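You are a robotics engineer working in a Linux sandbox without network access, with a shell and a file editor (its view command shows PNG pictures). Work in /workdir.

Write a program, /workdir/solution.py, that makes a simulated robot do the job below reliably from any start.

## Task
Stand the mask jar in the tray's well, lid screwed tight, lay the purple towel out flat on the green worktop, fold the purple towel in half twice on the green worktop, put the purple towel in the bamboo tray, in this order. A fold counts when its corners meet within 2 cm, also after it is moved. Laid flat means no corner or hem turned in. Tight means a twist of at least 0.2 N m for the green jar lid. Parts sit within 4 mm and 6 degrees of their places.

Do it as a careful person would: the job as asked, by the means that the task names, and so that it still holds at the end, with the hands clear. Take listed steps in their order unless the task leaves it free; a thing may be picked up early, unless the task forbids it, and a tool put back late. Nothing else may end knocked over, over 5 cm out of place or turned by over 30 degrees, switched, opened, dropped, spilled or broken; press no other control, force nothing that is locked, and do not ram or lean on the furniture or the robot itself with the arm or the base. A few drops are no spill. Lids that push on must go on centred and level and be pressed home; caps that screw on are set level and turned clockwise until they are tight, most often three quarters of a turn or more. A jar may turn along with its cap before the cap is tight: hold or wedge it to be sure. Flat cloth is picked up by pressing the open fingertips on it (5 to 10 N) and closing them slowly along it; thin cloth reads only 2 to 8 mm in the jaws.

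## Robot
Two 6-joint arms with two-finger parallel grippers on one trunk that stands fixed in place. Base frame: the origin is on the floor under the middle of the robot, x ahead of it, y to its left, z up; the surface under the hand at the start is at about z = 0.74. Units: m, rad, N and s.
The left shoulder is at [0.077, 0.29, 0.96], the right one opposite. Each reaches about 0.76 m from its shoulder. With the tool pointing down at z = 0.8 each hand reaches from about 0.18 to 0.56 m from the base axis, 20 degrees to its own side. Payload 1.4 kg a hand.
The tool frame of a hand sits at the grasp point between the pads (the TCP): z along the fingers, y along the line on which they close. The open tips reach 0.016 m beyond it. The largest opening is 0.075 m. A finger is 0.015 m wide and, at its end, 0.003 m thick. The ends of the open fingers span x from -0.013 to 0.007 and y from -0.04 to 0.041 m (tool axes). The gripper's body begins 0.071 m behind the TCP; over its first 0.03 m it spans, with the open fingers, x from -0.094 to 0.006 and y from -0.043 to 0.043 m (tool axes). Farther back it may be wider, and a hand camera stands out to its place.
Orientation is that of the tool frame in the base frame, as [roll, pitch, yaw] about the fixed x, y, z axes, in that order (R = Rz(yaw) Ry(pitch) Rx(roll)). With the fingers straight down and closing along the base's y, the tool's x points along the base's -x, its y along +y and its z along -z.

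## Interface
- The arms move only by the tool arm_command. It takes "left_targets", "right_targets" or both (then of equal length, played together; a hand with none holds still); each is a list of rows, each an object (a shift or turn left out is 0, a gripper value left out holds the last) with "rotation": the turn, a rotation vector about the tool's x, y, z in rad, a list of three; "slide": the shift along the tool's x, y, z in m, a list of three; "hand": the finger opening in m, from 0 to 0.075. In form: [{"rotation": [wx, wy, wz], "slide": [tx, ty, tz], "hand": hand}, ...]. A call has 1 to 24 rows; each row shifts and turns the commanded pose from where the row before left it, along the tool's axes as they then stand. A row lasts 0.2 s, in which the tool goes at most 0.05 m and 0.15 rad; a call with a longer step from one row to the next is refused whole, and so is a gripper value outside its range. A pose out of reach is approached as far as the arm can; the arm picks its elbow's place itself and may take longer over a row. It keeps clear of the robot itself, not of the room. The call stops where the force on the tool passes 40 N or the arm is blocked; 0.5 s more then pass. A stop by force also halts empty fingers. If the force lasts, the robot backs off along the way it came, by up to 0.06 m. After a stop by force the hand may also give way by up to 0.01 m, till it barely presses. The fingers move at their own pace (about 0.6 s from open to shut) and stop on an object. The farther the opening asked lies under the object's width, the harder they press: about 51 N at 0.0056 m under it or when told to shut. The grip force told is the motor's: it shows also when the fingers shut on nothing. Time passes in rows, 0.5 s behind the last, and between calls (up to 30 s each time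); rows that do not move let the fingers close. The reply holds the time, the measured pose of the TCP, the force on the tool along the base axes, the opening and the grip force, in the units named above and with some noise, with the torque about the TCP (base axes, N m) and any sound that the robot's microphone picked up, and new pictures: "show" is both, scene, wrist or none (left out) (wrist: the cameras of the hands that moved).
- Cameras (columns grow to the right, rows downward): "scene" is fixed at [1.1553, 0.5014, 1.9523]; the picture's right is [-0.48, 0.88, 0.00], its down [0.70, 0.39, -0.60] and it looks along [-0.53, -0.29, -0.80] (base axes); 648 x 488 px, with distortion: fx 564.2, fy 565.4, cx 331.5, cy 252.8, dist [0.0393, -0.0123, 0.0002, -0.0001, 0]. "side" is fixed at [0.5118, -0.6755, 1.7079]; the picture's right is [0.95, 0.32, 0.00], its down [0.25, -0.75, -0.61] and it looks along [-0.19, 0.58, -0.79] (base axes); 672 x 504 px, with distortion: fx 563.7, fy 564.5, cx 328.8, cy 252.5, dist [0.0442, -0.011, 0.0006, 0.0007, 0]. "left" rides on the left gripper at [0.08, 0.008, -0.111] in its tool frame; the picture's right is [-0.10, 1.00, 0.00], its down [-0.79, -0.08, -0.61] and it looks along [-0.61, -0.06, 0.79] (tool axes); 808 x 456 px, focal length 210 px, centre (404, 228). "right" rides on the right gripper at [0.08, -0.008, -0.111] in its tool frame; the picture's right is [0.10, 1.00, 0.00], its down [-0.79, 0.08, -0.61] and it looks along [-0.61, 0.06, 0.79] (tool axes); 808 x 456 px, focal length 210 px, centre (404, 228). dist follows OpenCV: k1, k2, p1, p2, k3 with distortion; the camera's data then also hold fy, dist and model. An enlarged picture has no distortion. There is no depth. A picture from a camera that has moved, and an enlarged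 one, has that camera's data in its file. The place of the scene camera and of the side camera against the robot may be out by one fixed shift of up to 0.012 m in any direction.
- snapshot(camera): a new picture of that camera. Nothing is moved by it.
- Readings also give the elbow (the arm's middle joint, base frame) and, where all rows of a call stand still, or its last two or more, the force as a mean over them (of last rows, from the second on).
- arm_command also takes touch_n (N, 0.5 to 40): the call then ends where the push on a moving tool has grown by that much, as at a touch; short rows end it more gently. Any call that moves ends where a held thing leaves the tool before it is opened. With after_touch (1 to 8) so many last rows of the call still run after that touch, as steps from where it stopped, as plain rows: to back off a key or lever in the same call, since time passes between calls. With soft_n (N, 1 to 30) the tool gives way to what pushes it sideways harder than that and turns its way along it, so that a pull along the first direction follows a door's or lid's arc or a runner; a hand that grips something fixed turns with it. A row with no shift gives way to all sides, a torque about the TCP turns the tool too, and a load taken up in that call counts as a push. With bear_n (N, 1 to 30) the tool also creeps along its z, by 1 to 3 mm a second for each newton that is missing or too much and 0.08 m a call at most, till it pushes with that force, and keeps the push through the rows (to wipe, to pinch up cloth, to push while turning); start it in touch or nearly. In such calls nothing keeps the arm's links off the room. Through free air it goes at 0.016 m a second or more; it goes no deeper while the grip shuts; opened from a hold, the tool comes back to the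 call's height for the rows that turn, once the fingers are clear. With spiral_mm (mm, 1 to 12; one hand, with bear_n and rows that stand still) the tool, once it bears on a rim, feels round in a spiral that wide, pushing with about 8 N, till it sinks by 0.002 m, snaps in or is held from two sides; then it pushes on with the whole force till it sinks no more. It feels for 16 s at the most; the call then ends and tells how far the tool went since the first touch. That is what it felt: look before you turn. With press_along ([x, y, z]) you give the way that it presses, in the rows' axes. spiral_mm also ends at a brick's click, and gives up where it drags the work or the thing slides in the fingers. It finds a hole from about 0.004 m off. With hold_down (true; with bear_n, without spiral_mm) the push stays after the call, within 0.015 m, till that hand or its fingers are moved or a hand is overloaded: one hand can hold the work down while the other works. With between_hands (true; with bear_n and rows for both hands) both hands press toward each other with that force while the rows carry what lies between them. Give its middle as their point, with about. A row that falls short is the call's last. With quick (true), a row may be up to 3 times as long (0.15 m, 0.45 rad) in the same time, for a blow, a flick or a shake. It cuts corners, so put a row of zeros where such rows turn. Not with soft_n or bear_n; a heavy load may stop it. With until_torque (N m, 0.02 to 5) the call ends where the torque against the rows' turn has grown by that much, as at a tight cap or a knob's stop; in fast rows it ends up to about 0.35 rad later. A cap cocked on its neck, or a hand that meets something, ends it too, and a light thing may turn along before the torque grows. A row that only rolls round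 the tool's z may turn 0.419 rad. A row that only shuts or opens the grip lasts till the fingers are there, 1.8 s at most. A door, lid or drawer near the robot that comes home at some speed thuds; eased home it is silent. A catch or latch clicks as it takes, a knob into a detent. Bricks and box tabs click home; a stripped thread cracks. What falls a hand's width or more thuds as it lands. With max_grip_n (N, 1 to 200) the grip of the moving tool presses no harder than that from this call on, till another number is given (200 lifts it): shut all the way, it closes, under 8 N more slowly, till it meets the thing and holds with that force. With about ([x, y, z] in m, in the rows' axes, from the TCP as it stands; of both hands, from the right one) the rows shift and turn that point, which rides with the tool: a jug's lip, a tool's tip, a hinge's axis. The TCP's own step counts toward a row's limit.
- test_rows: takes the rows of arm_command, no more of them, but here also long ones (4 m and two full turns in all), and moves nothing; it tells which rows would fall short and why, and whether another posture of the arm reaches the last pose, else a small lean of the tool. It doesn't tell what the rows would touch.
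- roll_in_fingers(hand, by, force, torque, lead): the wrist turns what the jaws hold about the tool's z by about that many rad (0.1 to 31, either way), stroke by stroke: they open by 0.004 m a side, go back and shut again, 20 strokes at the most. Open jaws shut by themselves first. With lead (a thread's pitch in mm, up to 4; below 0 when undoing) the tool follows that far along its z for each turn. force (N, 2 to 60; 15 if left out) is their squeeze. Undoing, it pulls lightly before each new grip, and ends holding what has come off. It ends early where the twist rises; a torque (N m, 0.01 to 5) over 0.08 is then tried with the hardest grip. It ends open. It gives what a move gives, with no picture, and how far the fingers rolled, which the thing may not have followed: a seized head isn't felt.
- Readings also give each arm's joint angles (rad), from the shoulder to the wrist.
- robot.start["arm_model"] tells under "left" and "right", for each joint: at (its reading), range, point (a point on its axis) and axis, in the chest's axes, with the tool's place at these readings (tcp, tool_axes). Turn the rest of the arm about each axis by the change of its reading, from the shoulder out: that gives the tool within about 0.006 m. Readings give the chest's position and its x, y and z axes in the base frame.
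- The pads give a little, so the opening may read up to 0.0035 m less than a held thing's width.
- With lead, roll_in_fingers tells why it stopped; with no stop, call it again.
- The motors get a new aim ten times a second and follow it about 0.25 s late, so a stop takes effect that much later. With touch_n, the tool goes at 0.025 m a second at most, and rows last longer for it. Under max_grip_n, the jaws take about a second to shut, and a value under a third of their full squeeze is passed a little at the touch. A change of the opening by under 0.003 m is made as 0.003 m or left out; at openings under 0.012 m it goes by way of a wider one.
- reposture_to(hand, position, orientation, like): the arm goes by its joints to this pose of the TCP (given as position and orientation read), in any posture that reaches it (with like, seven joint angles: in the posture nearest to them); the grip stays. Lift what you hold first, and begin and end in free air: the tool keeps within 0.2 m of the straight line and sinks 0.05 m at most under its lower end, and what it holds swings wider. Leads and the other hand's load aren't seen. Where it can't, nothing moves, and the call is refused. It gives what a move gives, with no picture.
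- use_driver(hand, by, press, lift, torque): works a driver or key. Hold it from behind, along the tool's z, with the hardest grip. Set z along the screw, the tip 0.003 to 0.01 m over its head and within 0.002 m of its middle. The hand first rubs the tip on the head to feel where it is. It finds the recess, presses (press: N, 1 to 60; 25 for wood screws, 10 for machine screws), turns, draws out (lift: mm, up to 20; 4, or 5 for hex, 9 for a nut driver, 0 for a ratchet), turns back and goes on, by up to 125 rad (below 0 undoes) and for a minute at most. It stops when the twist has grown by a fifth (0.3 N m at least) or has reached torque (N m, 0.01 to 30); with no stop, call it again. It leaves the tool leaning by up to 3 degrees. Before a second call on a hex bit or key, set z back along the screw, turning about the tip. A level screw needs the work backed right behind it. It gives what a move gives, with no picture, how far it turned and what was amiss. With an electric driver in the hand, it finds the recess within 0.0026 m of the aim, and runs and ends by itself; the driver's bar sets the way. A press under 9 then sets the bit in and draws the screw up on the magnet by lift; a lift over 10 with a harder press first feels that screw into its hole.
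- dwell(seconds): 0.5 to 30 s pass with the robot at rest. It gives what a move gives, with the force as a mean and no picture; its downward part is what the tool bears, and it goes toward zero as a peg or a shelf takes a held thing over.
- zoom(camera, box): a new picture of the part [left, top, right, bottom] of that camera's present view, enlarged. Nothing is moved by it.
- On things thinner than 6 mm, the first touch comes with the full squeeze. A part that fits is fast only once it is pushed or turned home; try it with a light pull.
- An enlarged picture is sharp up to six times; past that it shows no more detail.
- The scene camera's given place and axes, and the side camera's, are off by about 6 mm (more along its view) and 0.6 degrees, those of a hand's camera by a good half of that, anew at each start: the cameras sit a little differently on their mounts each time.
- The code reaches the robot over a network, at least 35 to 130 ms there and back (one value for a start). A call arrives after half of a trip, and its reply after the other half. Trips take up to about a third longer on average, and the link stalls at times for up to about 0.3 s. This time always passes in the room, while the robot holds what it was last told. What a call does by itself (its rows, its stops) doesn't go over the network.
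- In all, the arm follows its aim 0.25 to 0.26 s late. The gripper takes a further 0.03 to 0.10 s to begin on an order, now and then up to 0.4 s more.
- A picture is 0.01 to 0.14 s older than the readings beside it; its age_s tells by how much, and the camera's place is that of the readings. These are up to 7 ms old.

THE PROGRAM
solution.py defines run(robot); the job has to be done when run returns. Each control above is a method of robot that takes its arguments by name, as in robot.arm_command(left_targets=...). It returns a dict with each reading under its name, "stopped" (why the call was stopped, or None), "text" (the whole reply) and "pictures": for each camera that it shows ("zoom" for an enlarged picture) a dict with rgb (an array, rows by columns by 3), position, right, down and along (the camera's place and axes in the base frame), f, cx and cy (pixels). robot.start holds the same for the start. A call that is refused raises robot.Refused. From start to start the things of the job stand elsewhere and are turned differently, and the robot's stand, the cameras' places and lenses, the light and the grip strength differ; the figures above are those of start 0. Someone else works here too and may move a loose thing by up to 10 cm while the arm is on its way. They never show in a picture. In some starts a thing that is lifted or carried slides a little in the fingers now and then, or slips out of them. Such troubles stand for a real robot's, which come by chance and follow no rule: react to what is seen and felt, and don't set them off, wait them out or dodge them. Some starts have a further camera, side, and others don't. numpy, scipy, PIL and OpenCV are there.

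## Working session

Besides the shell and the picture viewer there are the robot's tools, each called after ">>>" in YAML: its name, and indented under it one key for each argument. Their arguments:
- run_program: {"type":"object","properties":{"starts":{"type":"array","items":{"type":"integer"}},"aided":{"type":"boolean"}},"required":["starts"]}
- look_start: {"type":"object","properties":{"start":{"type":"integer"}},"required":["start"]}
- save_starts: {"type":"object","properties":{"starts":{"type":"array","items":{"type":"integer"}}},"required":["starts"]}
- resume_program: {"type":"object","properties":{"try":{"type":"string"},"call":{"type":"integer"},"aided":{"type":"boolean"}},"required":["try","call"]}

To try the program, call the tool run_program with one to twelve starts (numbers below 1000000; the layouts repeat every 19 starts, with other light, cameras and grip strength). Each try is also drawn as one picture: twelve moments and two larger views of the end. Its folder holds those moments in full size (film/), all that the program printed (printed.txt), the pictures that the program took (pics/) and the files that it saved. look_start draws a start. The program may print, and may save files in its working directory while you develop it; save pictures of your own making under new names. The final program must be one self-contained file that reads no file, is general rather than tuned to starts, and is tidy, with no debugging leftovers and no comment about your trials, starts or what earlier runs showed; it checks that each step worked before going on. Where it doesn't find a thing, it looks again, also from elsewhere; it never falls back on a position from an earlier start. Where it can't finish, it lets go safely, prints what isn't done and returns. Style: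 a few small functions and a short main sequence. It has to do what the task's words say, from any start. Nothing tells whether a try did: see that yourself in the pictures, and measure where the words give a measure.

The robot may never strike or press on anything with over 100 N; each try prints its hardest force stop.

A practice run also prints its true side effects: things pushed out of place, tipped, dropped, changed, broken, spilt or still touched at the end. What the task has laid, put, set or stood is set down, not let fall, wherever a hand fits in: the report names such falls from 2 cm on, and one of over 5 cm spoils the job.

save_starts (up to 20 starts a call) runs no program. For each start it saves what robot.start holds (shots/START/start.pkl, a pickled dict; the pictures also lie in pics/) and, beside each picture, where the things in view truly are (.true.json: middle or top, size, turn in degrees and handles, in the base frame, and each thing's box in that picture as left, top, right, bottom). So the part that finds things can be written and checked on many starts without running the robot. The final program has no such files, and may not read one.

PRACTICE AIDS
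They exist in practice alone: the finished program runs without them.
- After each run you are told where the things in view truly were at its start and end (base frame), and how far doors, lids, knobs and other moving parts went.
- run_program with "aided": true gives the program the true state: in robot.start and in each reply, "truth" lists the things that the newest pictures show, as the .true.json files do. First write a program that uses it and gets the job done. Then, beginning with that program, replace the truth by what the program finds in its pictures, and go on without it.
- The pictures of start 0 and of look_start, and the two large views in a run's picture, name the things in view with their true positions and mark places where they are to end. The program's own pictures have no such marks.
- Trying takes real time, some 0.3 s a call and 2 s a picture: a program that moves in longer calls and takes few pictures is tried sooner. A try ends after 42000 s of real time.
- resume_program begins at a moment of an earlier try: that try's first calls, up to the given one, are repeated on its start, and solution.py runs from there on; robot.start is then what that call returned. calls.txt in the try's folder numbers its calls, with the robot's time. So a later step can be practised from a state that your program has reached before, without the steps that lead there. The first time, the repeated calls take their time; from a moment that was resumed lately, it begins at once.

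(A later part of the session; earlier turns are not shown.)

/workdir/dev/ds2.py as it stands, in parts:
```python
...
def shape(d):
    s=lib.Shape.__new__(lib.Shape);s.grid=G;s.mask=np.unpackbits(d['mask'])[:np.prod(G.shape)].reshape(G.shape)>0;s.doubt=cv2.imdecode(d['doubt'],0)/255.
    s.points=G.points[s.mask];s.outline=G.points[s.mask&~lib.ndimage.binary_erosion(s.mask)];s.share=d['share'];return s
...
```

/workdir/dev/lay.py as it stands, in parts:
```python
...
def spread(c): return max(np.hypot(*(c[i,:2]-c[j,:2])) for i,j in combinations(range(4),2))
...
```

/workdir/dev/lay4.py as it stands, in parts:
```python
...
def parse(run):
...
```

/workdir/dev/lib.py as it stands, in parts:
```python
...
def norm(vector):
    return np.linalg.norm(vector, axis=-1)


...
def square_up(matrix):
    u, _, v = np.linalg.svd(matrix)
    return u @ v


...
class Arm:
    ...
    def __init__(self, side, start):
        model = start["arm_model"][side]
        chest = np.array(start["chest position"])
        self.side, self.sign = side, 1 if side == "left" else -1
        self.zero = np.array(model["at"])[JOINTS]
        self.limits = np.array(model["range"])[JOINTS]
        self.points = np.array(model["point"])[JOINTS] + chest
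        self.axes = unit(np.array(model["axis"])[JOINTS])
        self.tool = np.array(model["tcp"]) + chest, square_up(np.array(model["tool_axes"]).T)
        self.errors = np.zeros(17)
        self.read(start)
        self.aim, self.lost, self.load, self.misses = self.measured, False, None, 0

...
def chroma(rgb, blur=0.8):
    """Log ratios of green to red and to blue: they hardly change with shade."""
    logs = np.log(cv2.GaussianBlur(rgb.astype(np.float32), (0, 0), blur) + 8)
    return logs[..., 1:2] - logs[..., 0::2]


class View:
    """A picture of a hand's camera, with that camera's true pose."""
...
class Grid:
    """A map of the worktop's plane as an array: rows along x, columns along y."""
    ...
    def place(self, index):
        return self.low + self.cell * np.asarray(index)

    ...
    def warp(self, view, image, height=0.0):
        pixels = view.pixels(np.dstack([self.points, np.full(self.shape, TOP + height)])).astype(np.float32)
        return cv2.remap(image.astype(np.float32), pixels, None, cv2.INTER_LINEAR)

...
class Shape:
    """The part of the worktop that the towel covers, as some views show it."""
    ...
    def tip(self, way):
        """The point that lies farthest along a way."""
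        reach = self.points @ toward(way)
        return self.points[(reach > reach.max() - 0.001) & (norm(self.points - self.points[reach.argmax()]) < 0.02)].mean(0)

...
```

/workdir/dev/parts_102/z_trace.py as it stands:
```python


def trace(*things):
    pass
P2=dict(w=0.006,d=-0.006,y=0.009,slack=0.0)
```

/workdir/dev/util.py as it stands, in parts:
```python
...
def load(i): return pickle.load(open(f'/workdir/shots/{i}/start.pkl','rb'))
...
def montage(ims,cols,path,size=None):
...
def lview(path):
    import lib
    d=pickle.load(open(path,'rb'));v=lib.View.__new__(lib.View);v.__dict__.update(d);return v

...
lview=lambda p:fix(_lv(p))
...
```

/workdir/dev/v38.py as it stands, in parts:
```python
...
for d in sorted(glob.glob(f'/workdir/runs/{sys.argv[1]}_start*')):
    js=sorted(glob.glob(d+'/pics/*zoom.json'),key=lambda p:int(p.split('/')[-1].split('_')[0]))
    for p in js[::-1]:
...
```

View /workdir/pics/m.png

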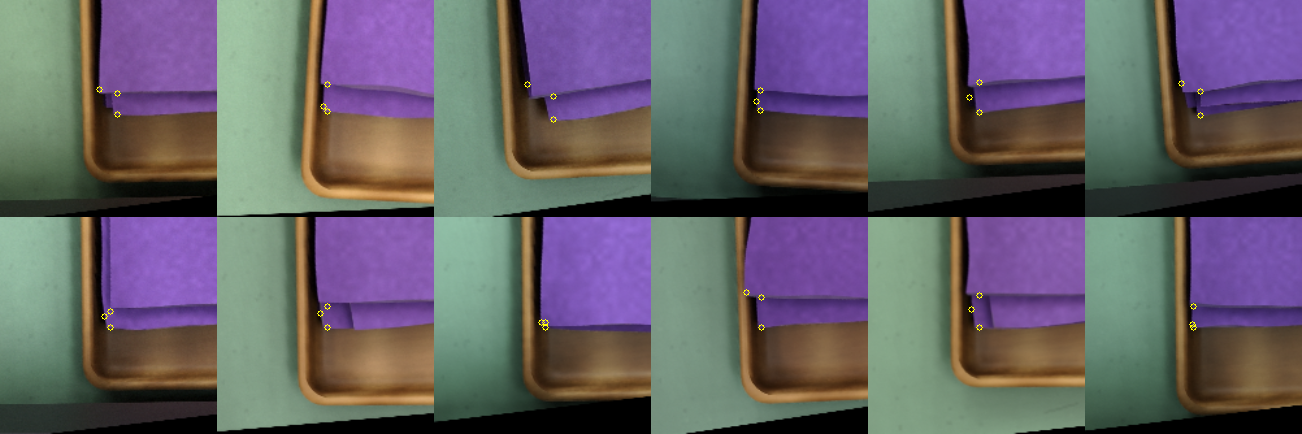

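```bash
cd /workdir/dev; for r in 120 131 133; do echo RUN $r; python3 lay4.py $r | cut -c1-150; done; grep -n "WIDTH, \|^PACKET\|^STRIP\|^MEET\|^HOLLOW\|^LENGTH" parts/*.py | head
```

```text
RUN 120
212 565 0 m  8  8 1.2 | ( -6,  4)( -9,  0)( -3, -2)  9 | ( -5,  1)(-10,  2)(  2, 10) 14 | ( -4,  1)( -9,  1)(  3,  2) 12 594   [ 8 14 19 26]
213 307 0 m 42 40 2.3 | ( -3, 20)( -5, 18)(  4, 17) 20    
213 460 1 m 36 30 4.7 | ( -7,  1)(-16,  0)( -2,-11) 17    
213 695 2 m 10  9 1.3 | ( -6,  4)( -8,  2)(  2, -1) 10 | ( -6,  1)( -8,  1)(  8,  5) 16 | ( -6,  0)( -8,  0)(  8,  3) 16 731   [ 8 13 19 33]
214 268 0 m 22 16 6.7 | ( -3, 21)( -9, 16)(  0, 14) 21    
214 408 1 m 11 10 1.8 | ( -4,  7)( -4,  9)(  7,  5) 11 | ( -6,  3)( -8,  9)(  5, 11) 13 | ( -5,  1)( -6,  2)( 10,  8) 17 437   [ 8 14 20 32]
214 627 0 m  4  3 1.9 | ( -4,  2)( -4,  3)( -3, -1)  5 | ( -4, -4)( -5, -3)(  5,  1) 10 | ( -5, -1)( -6,  0)(  4,  1) 10 656   [ 8 14 19 26]
215 274 0 m 18  9 6.7 | ( -1, 17)(  0, 19)( 13, 21) 24    
215 406 1 m 17 12 2.7 | (  1, 15)(  5, 18)( 13,  7) 18 | ( -1, -8)( -2, -3)(  8,-12) 14 | ( -2, -8)( -1, -3)( 11,-10) 14 435   [10 15 20 27]
215 675 0 m 27 25 10.5 | ( -4, 16)(-10, 12)(  6,  7) 16    
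215 853 1 m 28 16 4.9 | ( -3,  7)( -9, 11)(  7, -7) 24    
215 1022 2 m 15 15 2.7 | ( -7, -4)(-15,  0)( -4, -7) 15 | (-10,-13)(-19, -8)( -3, -4) 20 | ( -9, -6)(-18, -1)( -1,  3) 18 1051   [ 8  9 17 34]
216 280 0 m 23 17 2.6 | (  3, 17)( 10, 18)( 17, 16) 23    
216 451 1 m 16  9 1.8 | ( -3, 14)( -4, 16)(  5, 10) 16 | ( -3, -2)( -5,  4)(  7, 11) 16 | ( -4, -2)( -5,  2)(  8,  2) 13 480   [ 8 13 18 26]
217 256 0 m 12  9 4.7 | ( -5, 11)( -3, 12)(  4,  4) 12    
217 427 1 m 26 16 7.2 | ( -5,  0)( -5,  7)(  8, -1) 15    
217 611 2 m 10  9 1.7 | (  3,  5)(  4,  4)( 10,  6) 11 | (  0, -5)( -1, -3)(  6,  5) 11 | (  0, -5)( -1, -3)(  8,  4) 12 640   [ 8 14 21 30]
218 403 0 m 16  4 3.4 | (  4, 15)(  2, 18)(  6, 17) 18 | ( -3,  6)( -6, 11)( -3, 18) 18    
219 269 0 m 12  9 2.3 | ( -4,  8)( -6,  3)(  4, -1) 12 | ( -5,  0)( -8,-12)(  4,  3) 19 | ( -4,  0)( -8,-13)(  7,  1) 20 312   [ 9 18 23 28]
219 518 0 m 43 36 6.8 | ( -4,  4)(-12, 12)(-16,  4) 16    
219 688 1 m 13 12 4.2 | ( -8,  7)(-13,  2)( -1,  5) 13 | ( -5, -2)(-12, -6)(  2,  1) 15 | ( -5,  0)(-12, -3)(  3,  2) 15 724   [ 8 15 20 30]
220 462 0 m 12 10 2.5 | ( -2, 12)( -7, 10)(  4,  9) 12 | ( -2,  2)( -8,  1)(  9, 10) 19 | ( -3,  2)( -8,  0)(  9,  4) 17 491   [ 9 15 20 34]
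221 369 0 m 24 23 1.6 | ( -2, 23)( -1, 22)(  5, 15) 23    
221 507 1 m 19 17 5.6 | (  7,  9)(  8, 17)( 19,  1) 19    
221 641 2 m 10  8 2.2 | ( -6,  2)( -9, -1)( -6, -8) 10 | ( -5, -8)( -9, -9)( -3,-10) 12 | ( -4, -2)( -9, -3)(  0, -2)  9 670   [ 8 14 19 28]
222 458 0 m 15 15 3.8 | ( -5,  2)(-16,  0)(-12, -5) 16    
222 674 1 m 24  9 9.2 | (  3, 18)(  9, 19)( 16, 11) 21    
222 901 2 m 15 15 1.1 | ( -7,  2)(-16,  2)( -8, -1) 16 | ( -7, -4)(-16, -5)( -2,  1) 16 | ( -8, -1)(-16, -2)(  0,  5) 17 930   [ 8 14 20 30]
223 299 0 m 12 10 1.4 | ( -3,  4)( -5, 10)(  6, 11) 12 | ( -3,  0)( -7, 10)(  9, 19) 22 | ( -3,  0)( -7,  9)(  9, 11) 16 328   [ 8 14 20 27]
223 513 0 m 22 13 1.1 | ( -2,  7)(  6, 20)( 11, 20) 22    
223 742 1 m 17  7 2.7 | ( -4,  7)( -6, 16)(  1, 14) 17 | ( -4,  7)( -7, 20)(  7, 27) 27 | ( -4,  7)( -6, 13)(  8, 13) 15 771   [ 8 13 16 26]
RUN 131
314 354 0 m 11 10 4.4 | ( -1,  5)( -5,  8)(  5,  5) 10 | (-31,-24)(-34,-23)(-21,-15) 41 | (-27, -6)(-32, -5)(-19,  3) 32 388  [-14.  -9.] 17 [ 8 12 20
314 565 1 m 15 12 6.8 | (  0, 12)(-12,  4)(  3, 10) 16    
314 722 2 m 16 13 1.1 | ( -8,  7)(-13,  9)(  0,  1) 15 | (-10, -7)(-17, -6)( -4,-14) 18 | (-10,  0)(-16,  0)( -4, -4) 16 756  [-2. -1.] 3 [ 9 13 19 32
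317 276 0 m 15 14 1.1 | ( -6,  6)( -2, 10)( 10,  9) 16 | ( -3,-14)( -3,-15)( 11,-13) 17 | ( -2, -6)( -3, -6)( 11, -5) 14 310  [-2. -3.] 4 [24 15 21 26
317 558 1 m 14 12 1.8 | ( -3,  1)( -6,  2)(  7, -3) 13 | ( -8,-14)(-16,-19)( -6,-25) 25 | ( -9, -5)(-17, -7)( -5, -7) 18 592  [-18.  -6.] 19 [12 16 23
318 343 0 m 18 15 4.0 | (  2,  9)( -7, 13)( 10,  5) 18    
318 561 1 m 15 10 3.2 | (  1,  4)(  4, 15)( 10, 10) 15 | ( -8,-26)( -7,-22)(  1,-29) 29 | ( -9,-10)( -8, -7)(  5, -7) 14 595  [-10. -13.] 17 [27 14 23
319 337 0 m  9  9 1.8 | ( -1,  8)( -4,  7)(  5,  4)  9 | ( -2, -2)( -7, -1)(  7,  0) 14 | ( -1,  0)( -6,  0)(  7,  2) 13 371  [-3. -2.] 4 [ 8 14 19 31
319 582 1 m  9  7 1.0 | ( -5,  4)( -7,  4)( -3, -4)  8 | (-15,-19)(-19,-20)(-14,-26) 29 | (-17,-11)(-23, -9)(-16,-12) 24 616  [-24. -11.] 26 [20 13 19
319 847 2 m 13 11 6.5 | ( -2, 12)(-10,  8)(  2,  1) 13 | (  1,-20)(-12,-25)(  5,-24) 27 | ( -3, -1)(-14, -4)(  2, -6) 16 881  [-11.  -4.] 12 [ 8 24 27
320 316 0 m 12  9 2.2 | ( -4,  8)( -3, 11)(  4,  8) 11 | ( -2, -9)( -3, -9)( 12, -3) 16 | ( -3, -5)( -5, -5)( 11,  0) 16 350  [-12.  -6.] 14 [ 8 15 21
320 910 1 m  9  6 1.2 | ( -2,  2)(  1,  9)(  4,  1)  9 | ( -2, -2)(  2,  5)(  8,  0) 10 | ( -2, -3)(  3,  1)(  9,  1) 11 944  [-9. -7.] 11 [ 8 13 23 2
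321 325 0 m 10  6 1.6 | ( -3, 10)( -6,  8)(  0,  1) 10 | ( -3, -9)( -6,-20)(  2,-16) 20 | ( -4,  0)( -5, -3)(  5,  0) 10 359  [-5. -3.] 6 [ 8 14 20 25
321 545 1 m 13 12 1.1 | ( -3,  9)(  0,  8)( 10,  9) 13 | ( -1,  3)(  1,  4)( 13,  9) 15 | ( -2,  3)(  1,  3)( 12, 11) 16 587  [-16. -11.] 19 [ 8 14 19
322 400 0 m 17 17 7.6 | (  1, 11)( -7,  5)( 10,  9) 17    
322 673 1 m 14 10 1.7 | ( -6, -1)( -7,  4)(  4, -6) 14 | (-11,-14)(-15,-14)( -6,-22) 22 | (-13, -2)(-17, -4)(-11, -6) 17 707  [-20.  -7.] 21 [26 13 18
322 912 2 m 11 11 1.5 | ( -6,  0)(-11,  0)( -7, -3) 11 | ( -9,-16)(-15,-18)(-12,-18) 23 | ( -7, -2)(-14, -5)(-10, -5) 14 954  [-5. -3.] 6 [ 8 13 17 32
323 286 0 m 46 31 10.1 | ( -8, 21)(  7, 42)(-10, 11) 42    
323 471 1 m 23 17 3.4 | (  4,  3)(  9,  3)( 19,-14) 23    
323 686 2 m 22 12 2.4 | ( -4,  8)(  1, 21)(  9, 20) 21    
323 874 3 m  9  9 1.8 | ( -4,  1)( -5,  6)(  5,  6) 10 | (-35,-26)(-37,-23)(-26,-13) 43 | (-34, -6)(-36, -3)(-24,  5) 36 908  [-15. -11.] 19 [ 8  8 14
324 359 0 m 13 13 5.0 | ( -3,  8)(-11,  3)(  1,  5) 12    
324 524 1 m  9  9 1.8 | ( -5,  4)( -2,  4)(  4,  1)  9 | (-12,-21)( -9,-15)( -3,-17) 24 | (-12, -6)( -8, -1)(  0, -1) 13 566 SH2 [-6. -7.] 9 [ 8 14 21
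325 393 0 m 10  9 5.7 | ( -5,  1)( -9, -5)( -5, -9) 10    
325 553 1 m 27 16 6.6 | ( -5,  2)( -4,  5)(  6, -1) 11    
325 747 2 m 18 16 0.9 | (  4,  7)(  7, 11)( 17,  9) 19 | ( 12,-11)( 13, -8)( 29, -7) 29 | ( 11, -5)( 12, -5)( 24,  6) 24 781  [-2. -3.] 4 [29 20 26 35
326 369 0 m  8  5 1.3 | ( -5,  4)( -6, -2)( -2, -3)  7 | ( -4, -4)( -6,-11)(  3, -6) 12 | ( -4, -2)( -5, -6)(  5, -2) 10 403  [-5. -3.] 6 [ 8 13 19 29
326 576 1 m 14 13 0.7 | ( -9, -6)(-14, -4)(-11, -8) 14 | ( -6,-20)(-10,-18)( -7,-24) 25 | ( -6,-10)(-11, -6)( -5,-11) 12 610  [-12.  -7.] 14 [ 8 14 19
327 409 0 m  9  9 2.3 | ( -4,  2)( -7,  0)(  2,  1)  9 | ( -7,-24)(-12,-33)(  1,-29) 35 | ( -9, -5)(-14,-12)( -3, -7) 18 451 SH2 [-15. -17.] 23 [34 20
327 590 1 m 25 16 1.7 | ( -5,  0)(-12,  3)(  5,-15) 24    
327 732 2 m 15 13 4.0 | ( -7, 10)(-13,  6)(  0,  0) 14 | ( -5, -7)(-13,-16)( 10,-16) 23 | ( -4, -3)(-12, -9)(  8,-11) 20 766  [-13.  -9.] 16 [ 8 16 19
RUN 133
328 280 0 m  8  8 2.1 | ( -2,  6)( -8,  2)( -2, -1)  8 | ( -2,  0)(-10, -1)(  3,  7) 15 | ( -2,  1)( -9,  0)(  5,  2) 14 314  [-8. -2.] 8 13.5 [ 8 14 
328 540 1 m 23 23 5.5 | ( -8,  1)(-23,  1)(-20, -6) 23    
328 701 2 m 10  9 1.2 | ( -6,  4)( -9,  5)( -5,  4) 10 | ( -8,-13)(-14, -7)(-10, -4) 15 | ( -9, -8)(-14, -2)( -8,  0) 14 735  [-7. -4.] 7 5.0 [ 8 14 1
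329 532 1 m 11 10 3.0 | ( -5,  9)(-10,  4)( -6,  1) 10 | ( -4,  1)(-12,  0)( -2,  5) 12 | ( -4,  0)(-12,  0)( -1,  7) 13 566  [-14. -10.] 17 10.5 [ 8 
330 412 1 m 33 23 7.1 | ( -3,  3)( -2,  7)( 13, -4) 18    
330 689 2 m 24 21 1.9 | ( -1,  4)( -1,  4)( 22, -4) 24    
330 883 3 m 11 10 2.1 | ( -2,  8)( -7,  2)(  3,  4) 10 | ( -2,  0)(-10, -2)(  4,  3) 14 | ( -2,  0)( -9,  0)(  4,  7) 14 917  [-17. -10.] 20 13.0 [ 8 
331 292 0 m 17 15 1.2 | ( -9,  8)(-15,  7)( -8,  9) 16    
331 504 1 m  8  4 1.4 | (  2,  4)(  4,  4)(  3, -3)  7 | (  2, -7)(  1, -3)(  1, -1)  7 | (  1, -3)( -1,  0)(  3,  0)  4 538  [-3. -2.] 4 2.0 [ 8 14 1
332 360 0 m 15 14 1.6 | ( -3,  8)( -7,  1)(  3, -4) 13    
333 319 0 m 12 12 0.9 | ( -2,  6)( -2,  8)(  7,  3) 10 | ( -3,  0)( -5,  5)(  9, 11) 16 | ( -4,  0)( -5,  2)(  8,  3) 13 353  [-3. -1.] 3 14.0 [ 8 14 
333 506 1 m 11 10 2.0 | ( -3,  7)(  0, 12)(  8,  4) 12 | ( -7,-14)( -5,-10)(  2,-16) 16 | ( -7,-11)( -5, -7)(  3,-13) 13 540  [-8. -8.] 11 9.0 [ 8 13 
334 653 0 m 21 20 6.6 | ( -3,  2)(-17,  1)(-14, -2) 17    
334 827 1 m 18  5 5.9 | (  3,  6)(  5, 10)( 15,  7) 16 | ( -7, -9)( -7, -4)(  2, -1) 12 | ( -6, -8)( -6, -2)(  4,  0) 12 861  [-8. -3.] 9 9.0 [ 9 13 2
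335 393 0 m 14 12 5.4 | ( -1,  5)(-14,  2)( -1, -5) 14    
335 563 1 m  3  2 1.1 | (  1, -1)( -1, -2)(  1,  0)  2 | (  1,-19)( -2,-19)( -3,-15) 19 | ( -1,-13)( -3,-12)( -3, -7) 13 597  [-4. -5.] 6 0.0 [ 9 14 1
parts/d_jar.py:10:MEETING = np.array([0.35, 0.24]), 0.17       # where, and how high, both hands hold the jar
parts/e_towel.py:5:LENGTH, WIDTH = 0.435, 0.275
parts/e_towel.py:6:STRIP, PACKET = np.array([0.143, 0.445]), np.array([0.145, 0.228])     # what the towel covers when folded once and twice
parts/e_towel.py:7:HOLLOW = np.array([0.261, 0.18])                                       # the inside of the tray's big compartment
parts/e_towel.py:8:MEET = 0.02                     # how near the corners of a fold have to come
parts/e_towel.py:80:        ideal, angle = self.rectangle((WIDTH, LENGTH))
```

```bash
cd /workdir/dev; cat exp83.py; cat parts/z_trace.py; grep -n "stop" /workdir/runs/136_start419/calls.txt | head; sed -n 1,60p /workdir/runs/136_start419/calls.txt | cut -c1-110
```

```text
Q=dict(mode='all')
def lay(b,tag):
    c=fresh(b)[TR['ord']];say(b.robot.n,'LAY',tag,np.round((c-TOP*UP)*1e3).astype(int).tolist());return c
def tray_at(b): return np.round(true_of(b,'bamboo tray')[:2]*1e3)
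_t9=trace
def trace(tag,*a):
    b=TR['b']
    if tag in('creases','creases2'): pass
    elif tag=='crease': say(b.robot.n,tag,np.array(a)*1e3)
    elif tag=='crease2': say(b.robot.n,tag,np.r_[a[0],a[1]]*1e3,a[2])
    elif tag=='FLAT': say(b.robot.n,'PARAMS',b.foldings,P2);d=fresh(b)[:,:2];TR['ord']=[np.argmax(d@k) for k in([1,1],[-1,1],[-1,-1],[1,-1])]
    elif (tag,*a[:1])==('pairs','FOLD1'): lay(b,'F1')
    elif tag=='stack' and a[0]=='END': lay(b,'IN')
    elif tag=='stack' and a[0]=='SHOVED': lay(b,'SH%d'%b.squarings)
    elif tag in('pairs','stack'): pass
    elif tag=='strip': c=lay(b,'ST');r=(c[2]-c[3])*1e3;say(b.robot.n,'strip',np.round(a[0]*1e3),round(norm(a[0])*1e3,1),'true',np.round(r),round(norm(r[:2]),1))
    elif tag=='stair': n=b.robot.n;cv2.imwrite(f'k{n}.png',a[0].rgb[::-1,::-1,::-1]);keep(f'k{n}',a[0]);say(n,'stair',np.round(a[1]*1e3),round(norm(a[1])*1e3),round(a[2]*1e3,1));lay(b,'SQ')
    elif tag=='four':
        n=b.robot.n
        for k,v in enumerate(a[0][::-1]): keep(f'f2_{n-2+k}',v)
        T=lay(b,'F2');pickle.dump((a[1],T),open(f'f2_{n}.true','wb'));e=(a[2]-T[:,:2])*1e3
        say(n,'four',a[3],np.round(e-np.nanmedian(e,0)).tolist())
    else: _t9(tag,*a)
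def run(robot):
    import traceback
    t=time.time();b=begin(robot)
    try:
        if not b.tight:
            say('JAR DONE',persist(b,jar_step,put_back,16))
        for i in range(2):
            done=persist(b,towel_step,lay_down,50);say(b.robot.n,'TOWEL DONE',done,b.foldings,b.squarings)
            if not done: break
            pass
            zshot(b,f'e{b.robot.n}',(*(b.tray.middle-[.18,.1]),0),(*(b.tray.middle+[.18,.1]),.05))
            b.folds=0;b.foldings=1;b.tried=[(0,0)]
            if b.robot.n>450: break
    except Exception: say(traceback.format_exc())
    say('wall',time.time()-t,b.reply['t'])


def trace(*things):
    pass
P2=dict(y=0.0095,slack=0.001,c1=dict(left=.131,right=.1345),c2=.219,over=-.004,land=.009)
1 2.7 s arm_command
2 4.7 s arm_command
3 6.6 s arm_command
4 9.1 s arm_command
5 11.5 s arm_command
6 13.6 s arm_command
7 15.9 s arm_command
8 17.8 s arm_command
9 20.0 s arm_command
10 26.8 s arm_command
11 27.9 s arm_command
12 30.5 s arm_command
13 32.8 s arm_command
14 35.2 s arm_command
15 39.9 s arm_command
16 40.0 s snapshot
17 40.1 s zoom
18 41.3 s arm_command
19 42.1 s arm_command
20 43.4 s arm_command
21 46.6 s arm_command
22 48.8 s arm_command
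23 51.3 s arm_command
24 56.1 s arm_command
25 56.3 s snapshot
26 56.4 s zoom
27 57.8 s arm_command
28 59.2 s arm_command
29 60.4 s arm_command
30 62.0 s arm_command
31 63.4 s arm_command
32 67.3 s arm_command
33 67.4 s snapshot
34 67.5 s zoom
35 69.0 s arm_command
36 70.3 s arm_command
37 71.3 s arm_command
38 72.3 s arm_command
39 73.5 s arm_command
40 76.8 s arm_command
41 79.1 s arm_command
42 81.6 s arm_command
43 85.0 s arm_command
44 85.2 s snapshot
45 85.4 s zoom
46 86.7 s arm_command
47 87.9 s arm_command
48 89.1 s arm_command
49 90.7 s arm_command
50 91.9 s arm_command
51 96.7 s arm_command
52 96.8 s snapshot
53 96.9 s zoom
54 98.6 s arm_command
55 99.8 s arm_command
56 101.0 s arm_command
57 102.3 s arm_command
58 103.5 s arm_command
59 104.9 s arm_command
60 110.5 s arm_command
```

```bash
cd /workdir/dev; cat lay.py; sed -n 1,135p parts/e_towel.py; ls /workdir/runs/13[0-5]_start*/k*.view | wc -l; grep -n "def load\|def keep" util.py harness.py; cat v37.py
```

```text
import sys,glob,re,numpy as np,ast
from itertools import combinations
def spread(c): return max(np.hypot(*(c[i,:2]-c[j,:2])) for i,j in combinations(range(4),2))
def parse(run):
    out=[]
    for d in sorted(glob.glob(f'/workdir/runs/{run}_start*'),key=lambda s:int(s.split('start')[1])):
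        cur=None
        for l in open(d+'/dev.txt'):
            if 'PARAMS' in l: cur=dict(d=d.split('/')[-1],P=ast.literal_eval(l[l.index('{'):]),n=int(l.split()[0]),cr=[],cr2=[]);out.append(cur)
            if cur is None: continue
            m=re.search(r'^(\d+) LAY (\w+) (.*)',l)
            if m: cur[m[2]]=np.array(ast.literal_eval(m[3]),float);cur['n'+m[2]]=int(m[1])
            if ' creases ' in l: cur['creases']=l.split('creases')[1].strip()
            if ' creases2 ' in l: cur['creases2']=l.split('creases2')[1].split()[0]
            if ' beyond' in l: cur['beyond']=l.split('beyond')[1].split()[0]
            if 'CYCLE FAILED' in l: cur['fail']=l.strip()[13:]
            if l.startswith('size'): cur['size']=l[5:].strip()
    return out
if __name__=='__main__':
  for c in parse(sys.argv[1]):
    s=f"{c['d'][9:]:>3}@{c['n']:<3} "
    f=lambda v:'(%3d,%3d)'%tuple(v[:2])
    if 'F1' in c: p=c['F1'];s+=f"L{f(p[1]-p[0])} R{f(p[2]-p[3])} "
    if 'F2' in c: p=c['F2'];s+=f"| s{f(p[1]-p[0])} t{f(p[2]-p[0])} u{f(p[3]-p[0])} "
    s+=' '.join(f"{k}={spread(c[k]):.0f}" for k in('F2','SH','IN','SQ','SQ2') if k in c)
    print(s,c.get('fail',''))


# ---------------------------------------------------------------- seeing and pinching the towel

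LENGTH, WIDTH = 0.435, 0.275
STRIP, PACKET = np.array([0.143, 0.445]), np.array([0.145, 0.228])     # what the towel covers when folded once and twice
HOLLOW = np.array([0.261, 0.18])                                       # the inside of the tray's big compartment
MEET = 0.02                     # how near the corners of a fold have to come
LAYER = 0.003                   # how much higher the pressed fingertips stay for each layer of cloth
LAYING = [(0, 1.06), (0.02, 0.95), (0.25, 0.84), (0.5, 0.65), (0.75, 0.38),
          (1, 0.07)]            # the hands' way in laying the towel out, as shares of their travel and of the hanging length


class Shape:
    """The part of the worktop that the towel covers, as some views show it."""

    def __init__(self, body, views, height=0.004, grid=Grid(cell=0.0015)):
        towel = sum(grid.warp(view, is_towel(view) & view.clear, height) for view in views)
        bare = sum(grid.warp(view, is_worktop(view) | is_tray(view), height) for view in views)
        mask = (towel > 0.5) & (towel > 2.5 * bare - 0.5) & (body.worktop.room(grid.points) > 0.006)
        self.grid, self.mask = grid, ndimage.binary_fill_holes(largest(ndimage.binary_opening(mask)))
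        self.doubt = 4 * towel * bare / np.maximum(towel + bare, 1) ** 2
        self.points = grid.points[self.mask]
        self.outline = grid.points[self.mask & ~ndimage.binary_erosion(self.mask)]
        self.share = len(self.points) * grid.cell ** 2 / (LENGTH * WIDTH)
        if len(self.points) < 100:
            raise Missing("the towel was not found")

    def tip(self, way):
        """The point that lies farthest along a way."""
        reach = self.points @ toward(way)
        return self.points[(reach > reach.max() - 0.001) & (norm(self.points - self.points[reach.argmax()]) < 0.02)].mean(0)

    def bulk(self, tip, radius=0.05):
        """How wide the band round a tip is on which the views disagree: the thicker the cloth lies, the wider."""
        return self.doubt[norm(self.grid.points - tip) < radius].sum() * self.grid.cell ** 2 / (2 * radius)

    def size(self):
        return np.sort(norm(np.diff(box_round(self.outline)[:3], axis=0)))

    def wedge(self, tip, radius=0.05):
        """The way from a tip into the cloth, and half the angle that the cloth fills there."""
        points = self.points[norm(self.points - tip) < radius]
        return heading(points.mean(0) - tip), len(points) * (self.grid.cell / radius) ** 2

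    def inside(self, point, margin):
        """The nearest point that lies well within the cloth."""
        depth = ndimage.distance_transform_edt(self.mask) * self.grid.cell
        points = self.grid.points[depth >= min(margin, depth.max())]
        return points[norm(points - point).argmin()]

    def rectangle(self, size):
        """The corners and the turn of the rectangle of this size whose sides best follow the outline."""
        fits = []
        for angle in np.radians(np.arange(-90, 90, 2)):
            axes = turn([0, 0, angle])[:2, :2]
            local = self.outline @ axes
            for corner in CORNERS:
                middle = corner * (np.percentile(corner * local, 95, axis=0) - np.divide(size, 2))
                beyond = (abs(local - middle) - np.divide(size, 2)).max(1)
                score = np.exp(-(beyond / 0.012) ** 2).mean() - 2 * (beyond > 0.02).mean()
                fits.append((score, (middle + CORNERS * size / 2) @ axes.T, angle))
        return max(fits, key=lambda fit: fit[0])[1:]

    def corner(self, way, near=0.035, far=0.1):
        """Where the two edges that run toward the tip along a way would meet."""
        tip = self.tip(way)
        offsets = self.outline - tip
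        ring, side = (norm(offsets) > near) & (norm(offsets) < far), offsets @ toward(way + np.pi / 2) > 0
        normals, levels = [], []
        for points in self.outline[ring & side], self.outline[ring & ~side]:
            if len(points) < 10:
                return tip + 0.03 * toward(way)
            normals.append(np.linalg.svd(points - points.mean(0), full_matrices=False)[2][1])
            levels.append(normals[-1] @ points.mean(0))
        return np.linalg.lstsq(normals, levels, rcond=0.2)[0] if abs(np.dot(*normals)) < 0.5 else tip + 0.03 * toward(way)

    def survey(self):
        """For the towel spread out: its turn, its four tips, and how much is missing at each."""
        ideal, angle = self.rectangle((WIDTH, LENGTH))
        ways = angle + np.arctan2(*CORNERS.T[::-1])
        tips = np.array([self.tip(way) for way in ways])
        blunt = np.array([(self.corner(way) - tip) @ toward(way) for way, tip in zip(ways, tips)])
        return angle, ideal, tips, np.maximum(blunt, norm(ideal - tips) - 0.025)


def see_towel(body, height=0.004):
    look_round(body)
    shape = Shape(body, body.views, height)
    trace("shape", shape, body.views)
    return shape


def holds_cloth(arm):
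    return 0.0015 < arm.gap < 0.028


def postures(body, arm, points, yaw, slack=0.0, pitch=0.0):
    """The axes with which the hand can work at points of the worktop; first those nearest to a yaw and a pitch."""
    tries = [(abs(lean - pitch) + 0.8 * abs(swing), lean, yaw + swing) for lean in np.arange(-0.6, 0.81, 0.1)
             for swing in np.arange(-slack, slack + 0.01, 0.15)]
    for _, pitch, yaw in sorted(tries):
        axes = facing(yaw, pitch)
        if body.fits(arm, *((at(point + by * toward(outward(arm, point)), height), axes)
                            for point in np.reshape(points, (-1, 2)) for by, height in ((0.01, 0.05), (0, 0.018)))):
            yield axes


def reaching(body, arm, points, yaw, slack=0.0, pitch=0.0):
    return choose(postures(body, arm, points, yaw, slack, pitch), "reach the towel")


def fingertips(point, height, axes):
    """The tool's pose at which the middle between the fingertips lies at this height over a point."""
    return at(point, height) - TIP * axes[:, 2], axes


def pressing(arm, point, axes, force, layers=1):
    """The pose that presses the fingertips on the cloth; it lies deeper after a pinch that has missed."""
    return fingertips(point, 0.002 + LAYER * (layers - min(arm.misses, 3)) - arm.give(point, force), axes)


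def press_on(body, spots, opening, force, layers=1):
    """Presses the open fingertips on the cloth at each hand's point and axes."""
    height = 0.002 + LAYER * layers
    body.travel({arm: fingertips(point, height + 0.025, axes) for arm, (point, axes) in spots.items()}, 0.1, hand=opening, rest=0)
    if body.move({arm: [fingertips(point, height + 0.012, axes), pressing(arm, point, axes, force, layers)]
                  for arm, (point, axes) in spots.items()}, step=0.015):
        raise Failed("a hand was stopped over the towel")


def shut_on(body, arms):
    body.grip(arms, 0, 30)
    trace("pinch", *arms)
    for arm in arms:
64
util.py:2:def load(i): return pickle.load(open(f'/workdir/shots/{i}/start.pkl','rb'))
harness.py:50:def keep(name, v):
harness.py:179:def keep_all(name,views):
import sys,glob,types,os
from util import *
from lib import *
from lay4 import parse,spread
b=types.SimpleNamespace(worktop=types.SimpleNamespace(room=lambda p:np.ones(p.shape[:-1])))
R=[]
for run in ('120','130','131'):
  for c in parse(run):
    if 'F1' not in c or 'F2' not in c: continue
    d=f"/workdir/runs/{run}_start{c['d']}/"
    n=next(n for n in range(c['nF1']+1,c['nF1']+30) if os.path.exists(d+f'c{n}.view'))
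    v=lview(d+f'c{n}.view');tip=pickle.load(open(d+f'c{n}.true','rb'))[0]
    s=Shape(b,[v],0.007,Grid(tip-0.06,tip+0.06,0.0006))
    e=(s.tip(-0.35)-s.tip(-1.25))*1e3;r=(c['F1'][2]-c['F1'][3])
    R.append([*r,norm(r[:2]),*e,norm(e),'IN' in c])
R=np.array(sorted(R,key=lambda r:r[3]));np.set_printoptions(precision=0,suppress=True,linewidth=150)
print(' '.join('%.0f/%.0f%s'%(r[3],r[6],'*'*int(r[7])) for r in R));print(R[-14:]);E=R[:,4:6]-R[:,:2];np.set_printoptions(precision=1);print(np.median(E,0),E.std(0))
```

```bash
cd /workdir/dev; cat > ac.py <<'E'
import sys,glob,re,numpy as np,ast
from lay import spread
nan=float('nan')
def data(runs):
    out=[]
    for run in runs:
      for d in sorted(glob.glob(f'/workdir/runs/{run}_start*')):
        cur=None
        for l in open(d+'/dev.txt'):
            if 'PARAMS' in l: cur=dict(run=run,d=d);out.append(cur)
            if cur is None: continue
            m=re.search(r'^(\d+) LAY (\w+) (.*)',l)
            if m: cur[m[2]]=np.array(ast.literal_eval(m[3]),float);cur['n'+m[2]]=int(m[1])
            m=re.search(r'^(\d+) meet (.*)',l)
            if m: cur['meet']=[float(x)*1e3 for x in m[2].split()[:3]]
            m=re.search(r'^\d+ four \[.*?\] (.*)',l)
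            if m: cur['e']=np.array(eval(m[1]))
    out=[c for c in out if 'F2' in c and 'e' in c]
    for c in out:
        c['T']=c['F2'][:,:2]-c['F2'][:,:2].mean(0);c['M']=c['T']+c['e'];c['M']-=c['M'].mean(0)
        if 'SQ' in c: s=c['SQ'][:,:2]-c['SQ'][:,:2].mean(0);c['S']=np.c_[s[:,1],-s[:,0]]
    return out
if __name__=='__main__':
    A=data(['120','130','131','133','134','135']);print(len(A))
    for runs in (['120','133','134','135'],['130'],['131']):
        B=[c for c in A if 'S' in c and c['run'] in runs];R=np.array([c['S']-c['M'] for c in B])
        print(runs,len(B),'mean',np.round(R.mean(0),1).tolist(),'sd',np.round(R.std(0),1).tolist())
    B=[c for c in A if 'S' in c and c['run'] in ['120','133','134','135']]
    for ax in 0,1:
        X=np.array([c['M'][:,ax] for c in B]);Y=np.array([c['S'][:,ax] for c in B]);X0=X-X.mean(0);Y0=Y-Y.mean(0)
        k=(X0*Y0).sum()/(X0*X0).sum();print(ax,k,np.round(Y.mean(0)-k*X.mean(0),1),np.round((Y0-k*X0).std(0),1))
    M=np.array([c['M'] for c in A if c['meet'][2]<4]);print(len(M),np.round(np.median(M,0),1).tolist(),np.round(M.std(0),1).tolist())
    for lo,hi in (0,2),(2,3.4),(3.4,5),(5,7),(7,99):
        C=[c for c in A if lo<=c['meet'][2]<hi];print(lo,hi,len(C),np.round([spread(c['T'])-c['meet'][0] for c in C if c['meet'][0]<18]).astype(int).tolist())
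E
python3 ac.py
```

```text
Traceback (most recent call last):
  File "/workdir/dev/ac.py", line 24, in <module>
    A=data(['120','130','131','133','134','135']);print(len(A))
  File "/workdir/dev/ac.py", line 9, in data
    for l in open(d+'/dev.txt'):
             ~~~~^^^^^^^^^^^^^^
FileNotFoundError: [Errno 2] No such file or directory: '/workdir/runs/134_start335/dev.txt'
```

```bash
cd /workdir/dev; sed -i "s/'134',//g" ac.py; python3 ac.py
```

```text
103
['120', '133', '135'] 25 mean [[3.5, 0.1], [-4.3, 1.0], [-2.9, 2.4], [3.7, -3.5]] sd [[4.0, 2.5], [2.6, 1.5], [2.4, 1.2], [3.6, 3.0]]
['130'] 11 mean [[6.6, -6.8], [-2.0, 0.6], [-4.5, 2.1], [-0.2, 4.1]] sd [[3.2, 5.0], [1.6, 1.6], [1.9, 2.1], [2.8, 3.0]]
['131'] 21 mean [[5.7, -2.8], [-2.5, 1.3], [-4.5, 2.5], [1.3, -1.0]] sd [[2.9, 7.4], [2.3, 2.5], [2.3, 2.6], [2.9, 4.0]]
0 0.3799603400724819 [ 1.6 -3.  -1.5  2.9] [3.3 2.1 2.3 2.6]
1 0.5831740733762214 [-0.8  1.5  3.9 -4.5] [2.  1.3 1.2 2.6]
70 [[-2.5, -1.2], [1.5, 1.9], [2.4, 3.8], [-1.6, -4.5]] [[4.6, 5.6], [2.9, 2.3], [2.8, 3.6], [4.5, 4.3]]
0 2 40 [1, 0, 1, 1, 1, 1, 1, 1, 1, 1, 1, 0, 0, 2, 0, 0, 0, 0, 0, 1, 1, 0, 1, 0, 0, 1, 0, 0, -1, -1, -2, 1, 0]
2 3.4 25 [2, 0, 0, 0, 0, 0, 0, 0, 0, 1, 0, -1, 0, -1, 0, 0, 0, 0, 0]
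3.4 5 12 [0, 2, 1, 1, 1, -1, 0, 1, 0]
5 7 17 [0, 1, 1, 1, -1, 0, -1, 1]
7 99 9 [2, 0]
```

```bash
cd /workdir/dev; cat > ac2.py <<'E'
from ac import *
A=data(['120','130','131','133','135']);B=[c for c in A if 'S' in c and c['run'] in ['120','133','135']]
rng=np.random.default_rng(0);K=np.array([.55,.8]);N=200000
R=np.array([c['S']-K*c['M'] for c in B]);mu=R.mean(0)
i=rng.integers(len(A),size=N);M=np.array([c['M'] for c in A])[i]+rng.normal(0,1.2,(N,4,2));F=np.array([c['meet'][2] for c in A])[i]
r=rng.multivariate_normal(np.zeros(8),np.cov((R-mu).reshape(-1,8).T),N).reshape(N,4,2)*np.sqrt(8/rng.chisquare(8,N))[:,None,None]
S=K*M+mu+r
ap=lambda P:np.linalg.norm(P[:,:,None]-P[:,None],axis=-1).max((1,2))
n=np.arange(N);a=S[n,(S@[.36,1]).argmax(1)];b=S[n,(S@[1,.25]).argmax(1)]
seen=np.hypot(np.maximum(a[:,1]-b[:,1],a[:,1]-S[:,3,1]+1),b[:,0]-a[:,0])+rng.normal(1,1.5,N)<20
bad=ap(S)>20
def rep(name,ok): print('%-40s accept %.2f  pass %.2f  fail|pass %.3f'%(name,ok.mean(),(ok&seen).mean(),bad[ok&seen].mean()))
for s in 1,.85,.72,.61,.44: rep(f'old {s}',(ap(M)<20-3*s)&(np.ptp(M[...,1],axis=1)<20-7*s)&(F*s*s<3.4))
hid=lambda P:np.maximum.accumulate(P[:,::-1],axis=1)[:,::-1]-P
for t in 13,14,15,16,17,18: rep(f'apart {t}',(ap(M)<t)&(F<6))
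D=np.array([[3.5,0],[-4,1],[-3,2.5],[3.5,-3.5]])
for g in .5,1:
  for t in 14,16,18,20: rep(f'pred {g} {t}',(ap(M)<18)&(ap(M+g*D)<t)&(F<6))
for t in 8,10,12,14: rep(f'hidden y {t}',(ap(M)<17)&(hid(M)[...,1].max(1)<t)&(F<6))
for ty in 10,12:
  for tx in 0,2,4,6: rep(f'hidden y {ty} inner x {tx}',(ap(M)<17)&(hid(M)[...,1].max(1)<ty)&(M[:,[0,3],0].max(1)-M[:,1:3,0].min(1)<tx)&(F<6))
ok=(ap(M)<17)&(np.ptp(M[...,1],axis=1)<13)&seen&bad
d=np.linalg.norm(S[ok][:,:,None]-S[ok][:,None],axis=-1).reshape(-1,16).argmax(1);print(np.bincount(d,minlength=16).reshape(4,4))
E
python3 ac2.py
```

```text
old 1                                    accept 0.38  pass 0.30  fail|pass 0.036
old 0.85                                 accept 0.48  pass 0.37  fail|pass 0.040
old 0.72                                 accept 0.57  pass 0.43  fail|pass 0.042
old 0.61                                 accept 0.63  pass 0.46  fail|pass 0.045
old 0.44                                 accept 0.67  pass 0.49  fail|pass 0.049
apart 13                                 accept 0.35  pass 0.28  fail|pass 0.031
apart 14                                 accept 0.41  pass 0.32  fail|pass 0.034
apart 15                                 accept 0.47  pass 0.36  fail|pass 0.037
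apart 16                                 accept 0.53  pass 0.40  fail|pass 0.041
apart 17                                 accept 0.58  pass 0.43  fail|pass 0.045
apart 18                                 accept 0.61  pass 0.45  fail|pass 0.048
pred 0.5 14                              accept 0.33  pass 0.27  fail|pass 0.029
pred 0.5 16                              accept 0.47  pass 0.37  fail|pass 0.036
pred 0.5 18                              accept 0.58  pass 0.43  fail|pass 0.044
pred 0.5 20                              accept 0.61  pass 0.45  fail|pass 0.048
pred 1 14                                accept 0.16  pass 0.15  fail|pass 0.024
pred 1 16                                accept 0.28  pass 0.24  fail|pass 0.028
pred 1 18                                accept 0.41  pass 0.34  fail|pass 0.034
pred 1 20                                accept 0.54  pass 0.41  fail|pass 0.041
hidden y 8                               accept 0.35  pass 0.27  fail|pass 0.039
hidden y 10                              accept 0.42  pass 0.32  fail|pass 0.038
hidden y 12                              accept 0.47  pass 0.36  fail|pass 0.038
hidden y 14                              accept 0.52  pass 0.39  fail|pass 0.040
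hidden y 10 inner x 0                    accept 0.23  pass 0.18  fail|pass 0.026
hidden y 10 inner x 2                    accept 0.31  pass 0.24  fail|pass 0.029
hidden y 10 inner x 4                    accept 0.37  pass 0.28  fail|pass 0.032
hidden y 10 inner x 6                    accept 0.40  pass 0.31  fail|pass 0.035
hidden y 12 inner x 0                    accept 0.25  pass 0.19  fail|pass 0.026
hidden y 12 inner x 2                    accept 0.34  pass 0.26  fail|pass 0.029
hidden y 12 inner x 4                    accept 0.41  pass 0.31  fail|pass 0.032
hidden y 12 inner x 6                    accept 0.44  pass 0.34  fail|pass 0.034
[[  0 435 445 749]
 [  0   0  24 704]
 [  0   0   0 399]
 [  0   0   0   0]]
```

```bash
cd /workdir/dev; cat > v39.py <<'E'
import sys,glob,types,json
from util import *
from lib import *
from lay4 import parse,spread
b=types.SimpleNamespace(worktop=types.SimpleNamespace(room=lambda p:np.ones(p.shape[:-1])))
def unaided(run):
  for d in sorted(glob.glob(f'/workdir/runs/{run}_start*')):
    js=sorted(glob.glob(d+'/pics/*zoom.json'),key=lambda p:int(p.split('/')[-1].split('_')[0]))
    for p in js[::-1]:
        j=json.load(open(p))
        if j['position'][1]<-0.15 and j['position'][2]>0.96 and j['position'][0]<0.4: break
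    v=View.__new__(View);v.rgb=cv2.imread(p[:-4]+'png')[...,::-1].copy();v.focal=j['f'];v.centre=np.array([j['cx'],j['cy']])-.5
    v.place=np.array(j['position']);v.axes=square_up(np.c_[j['right'],j['down'],j['along']])
    H,W=v.rgb.shape[:2];v.arm=types.SimpleNamespace(colour=np.median(chroma(v.rgb)[H//2:,-W//5:].reshape(-1,2),0))
    yield d[-3:],v,None
def aided(run):
  for c in parse(run):
    if 'SQ' in c and 'stair' in c: yield c['d']+'@%d'%c['nSQ'],lview(f"/workdir/runs/{run}_start{c['d']}/k{c['nSQ']}.view"),c['SQ']
def shape_of(v):
    c=v.place[:2];s=Shape(b,[v],0.022,Grid(c-0.1,c+0.1,0.001));c=s.tip(2.36);return Shape(b,[v],0.022,Grid(c-0.05,c+0.05,0.0006))
if __name__=='__main__':
  ims=[]
  for name,v,T in [*unaided(136),*aided(133)]:
    s=shape_of(v);c=s.tip(2.36);g=Grid(c-[0.02,0.04],c+[0.035,0.015],0.00022)
    I=g.warp(v,v.rgb,0.022);L=I.sum(2);I=np.clip((L/np.percentile(L,90)-.25)*300,0,255).astype(np.uint8)
    I=np.ascontiguousarray(np.dstack([I]*3)[::-1,::-1]);cv2.putText(I,name,(120,20),0,.5,(255,0,0));ims.append(I)
  montage(ims,7,'/workdir/pics/m.png')
E
python3 v39.py
```

```text
Traceback (most recent call last):
  File "/workdir/dev/v39.py", line 23, in <module>
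    for name,v,T in [*unaided(136),*aided(133)]:
                    ^^^^^^^^^^^^^^^^^^^^^^^^^^^
  File "/workdir/dev/v39.py", line 18, in aided
    if 'SQ' in c and 'stair' in c: yield c['d']+'@%d'%c['nSQ'],lview(f"/workdir/runs/{run}_start{c['d']}/k{c['nSQ']}.view"),c['SQ']
                                                               ~~~~~^^^^^^^^^^^^^^^^^^^^^^^^^^^^^^^^^^^^^^^^^^^^^^^^^^^^^^^
  File "/workdir/dev/util.py", line 53, in <lambda>
    lview=lambda p:fix(_lv(p))
                       ~~~^^^
  File "/workdir/dev/util.py", line 31, in lview
    d=pickle.load(open(path,'rb'));v=lib.View.__new__(lib.View);v.__dict__.update(d);return v
                  ~~~~^^^^^^^^^^^
FileNotFoundError: [Errno 2] No such file or directory: '/workdir/runs/133_start328/k314.view'
```

View /workdir/pics/m.png

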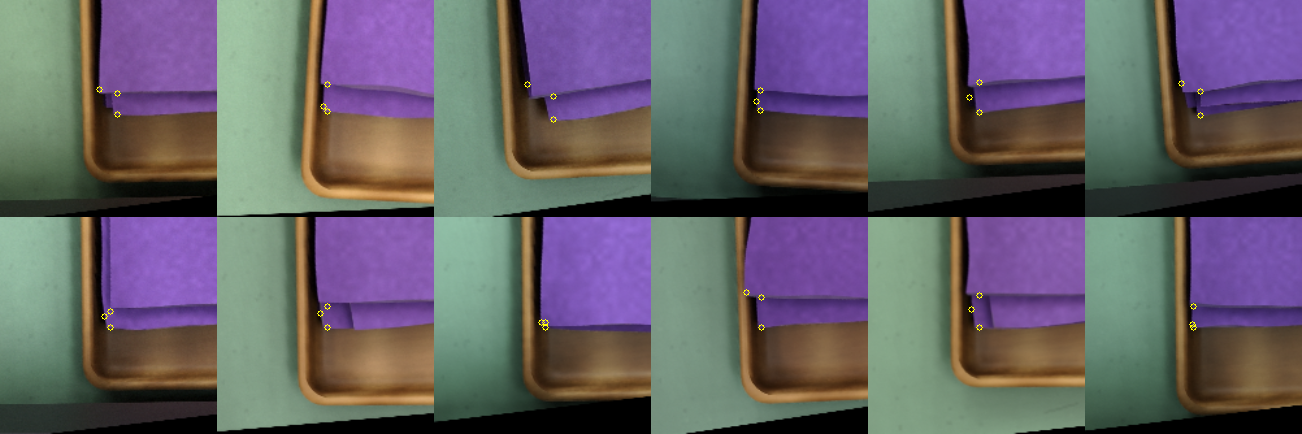

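```bash
cd /workdir/dev; ls /workdir/runs/133_start328/k*; sed -i "s|k{c\['nSQ'\]}.view|k{c['nSQ']-1}.view|" v39.py; python3 v39.py
```

```text
/workdir/runs/133_start328/k313.png
/workdir/runs/133_start328/k313.view
/workdir/runs/133_start328/k734.png
/workdir/runs/133_start328/k734.view
```

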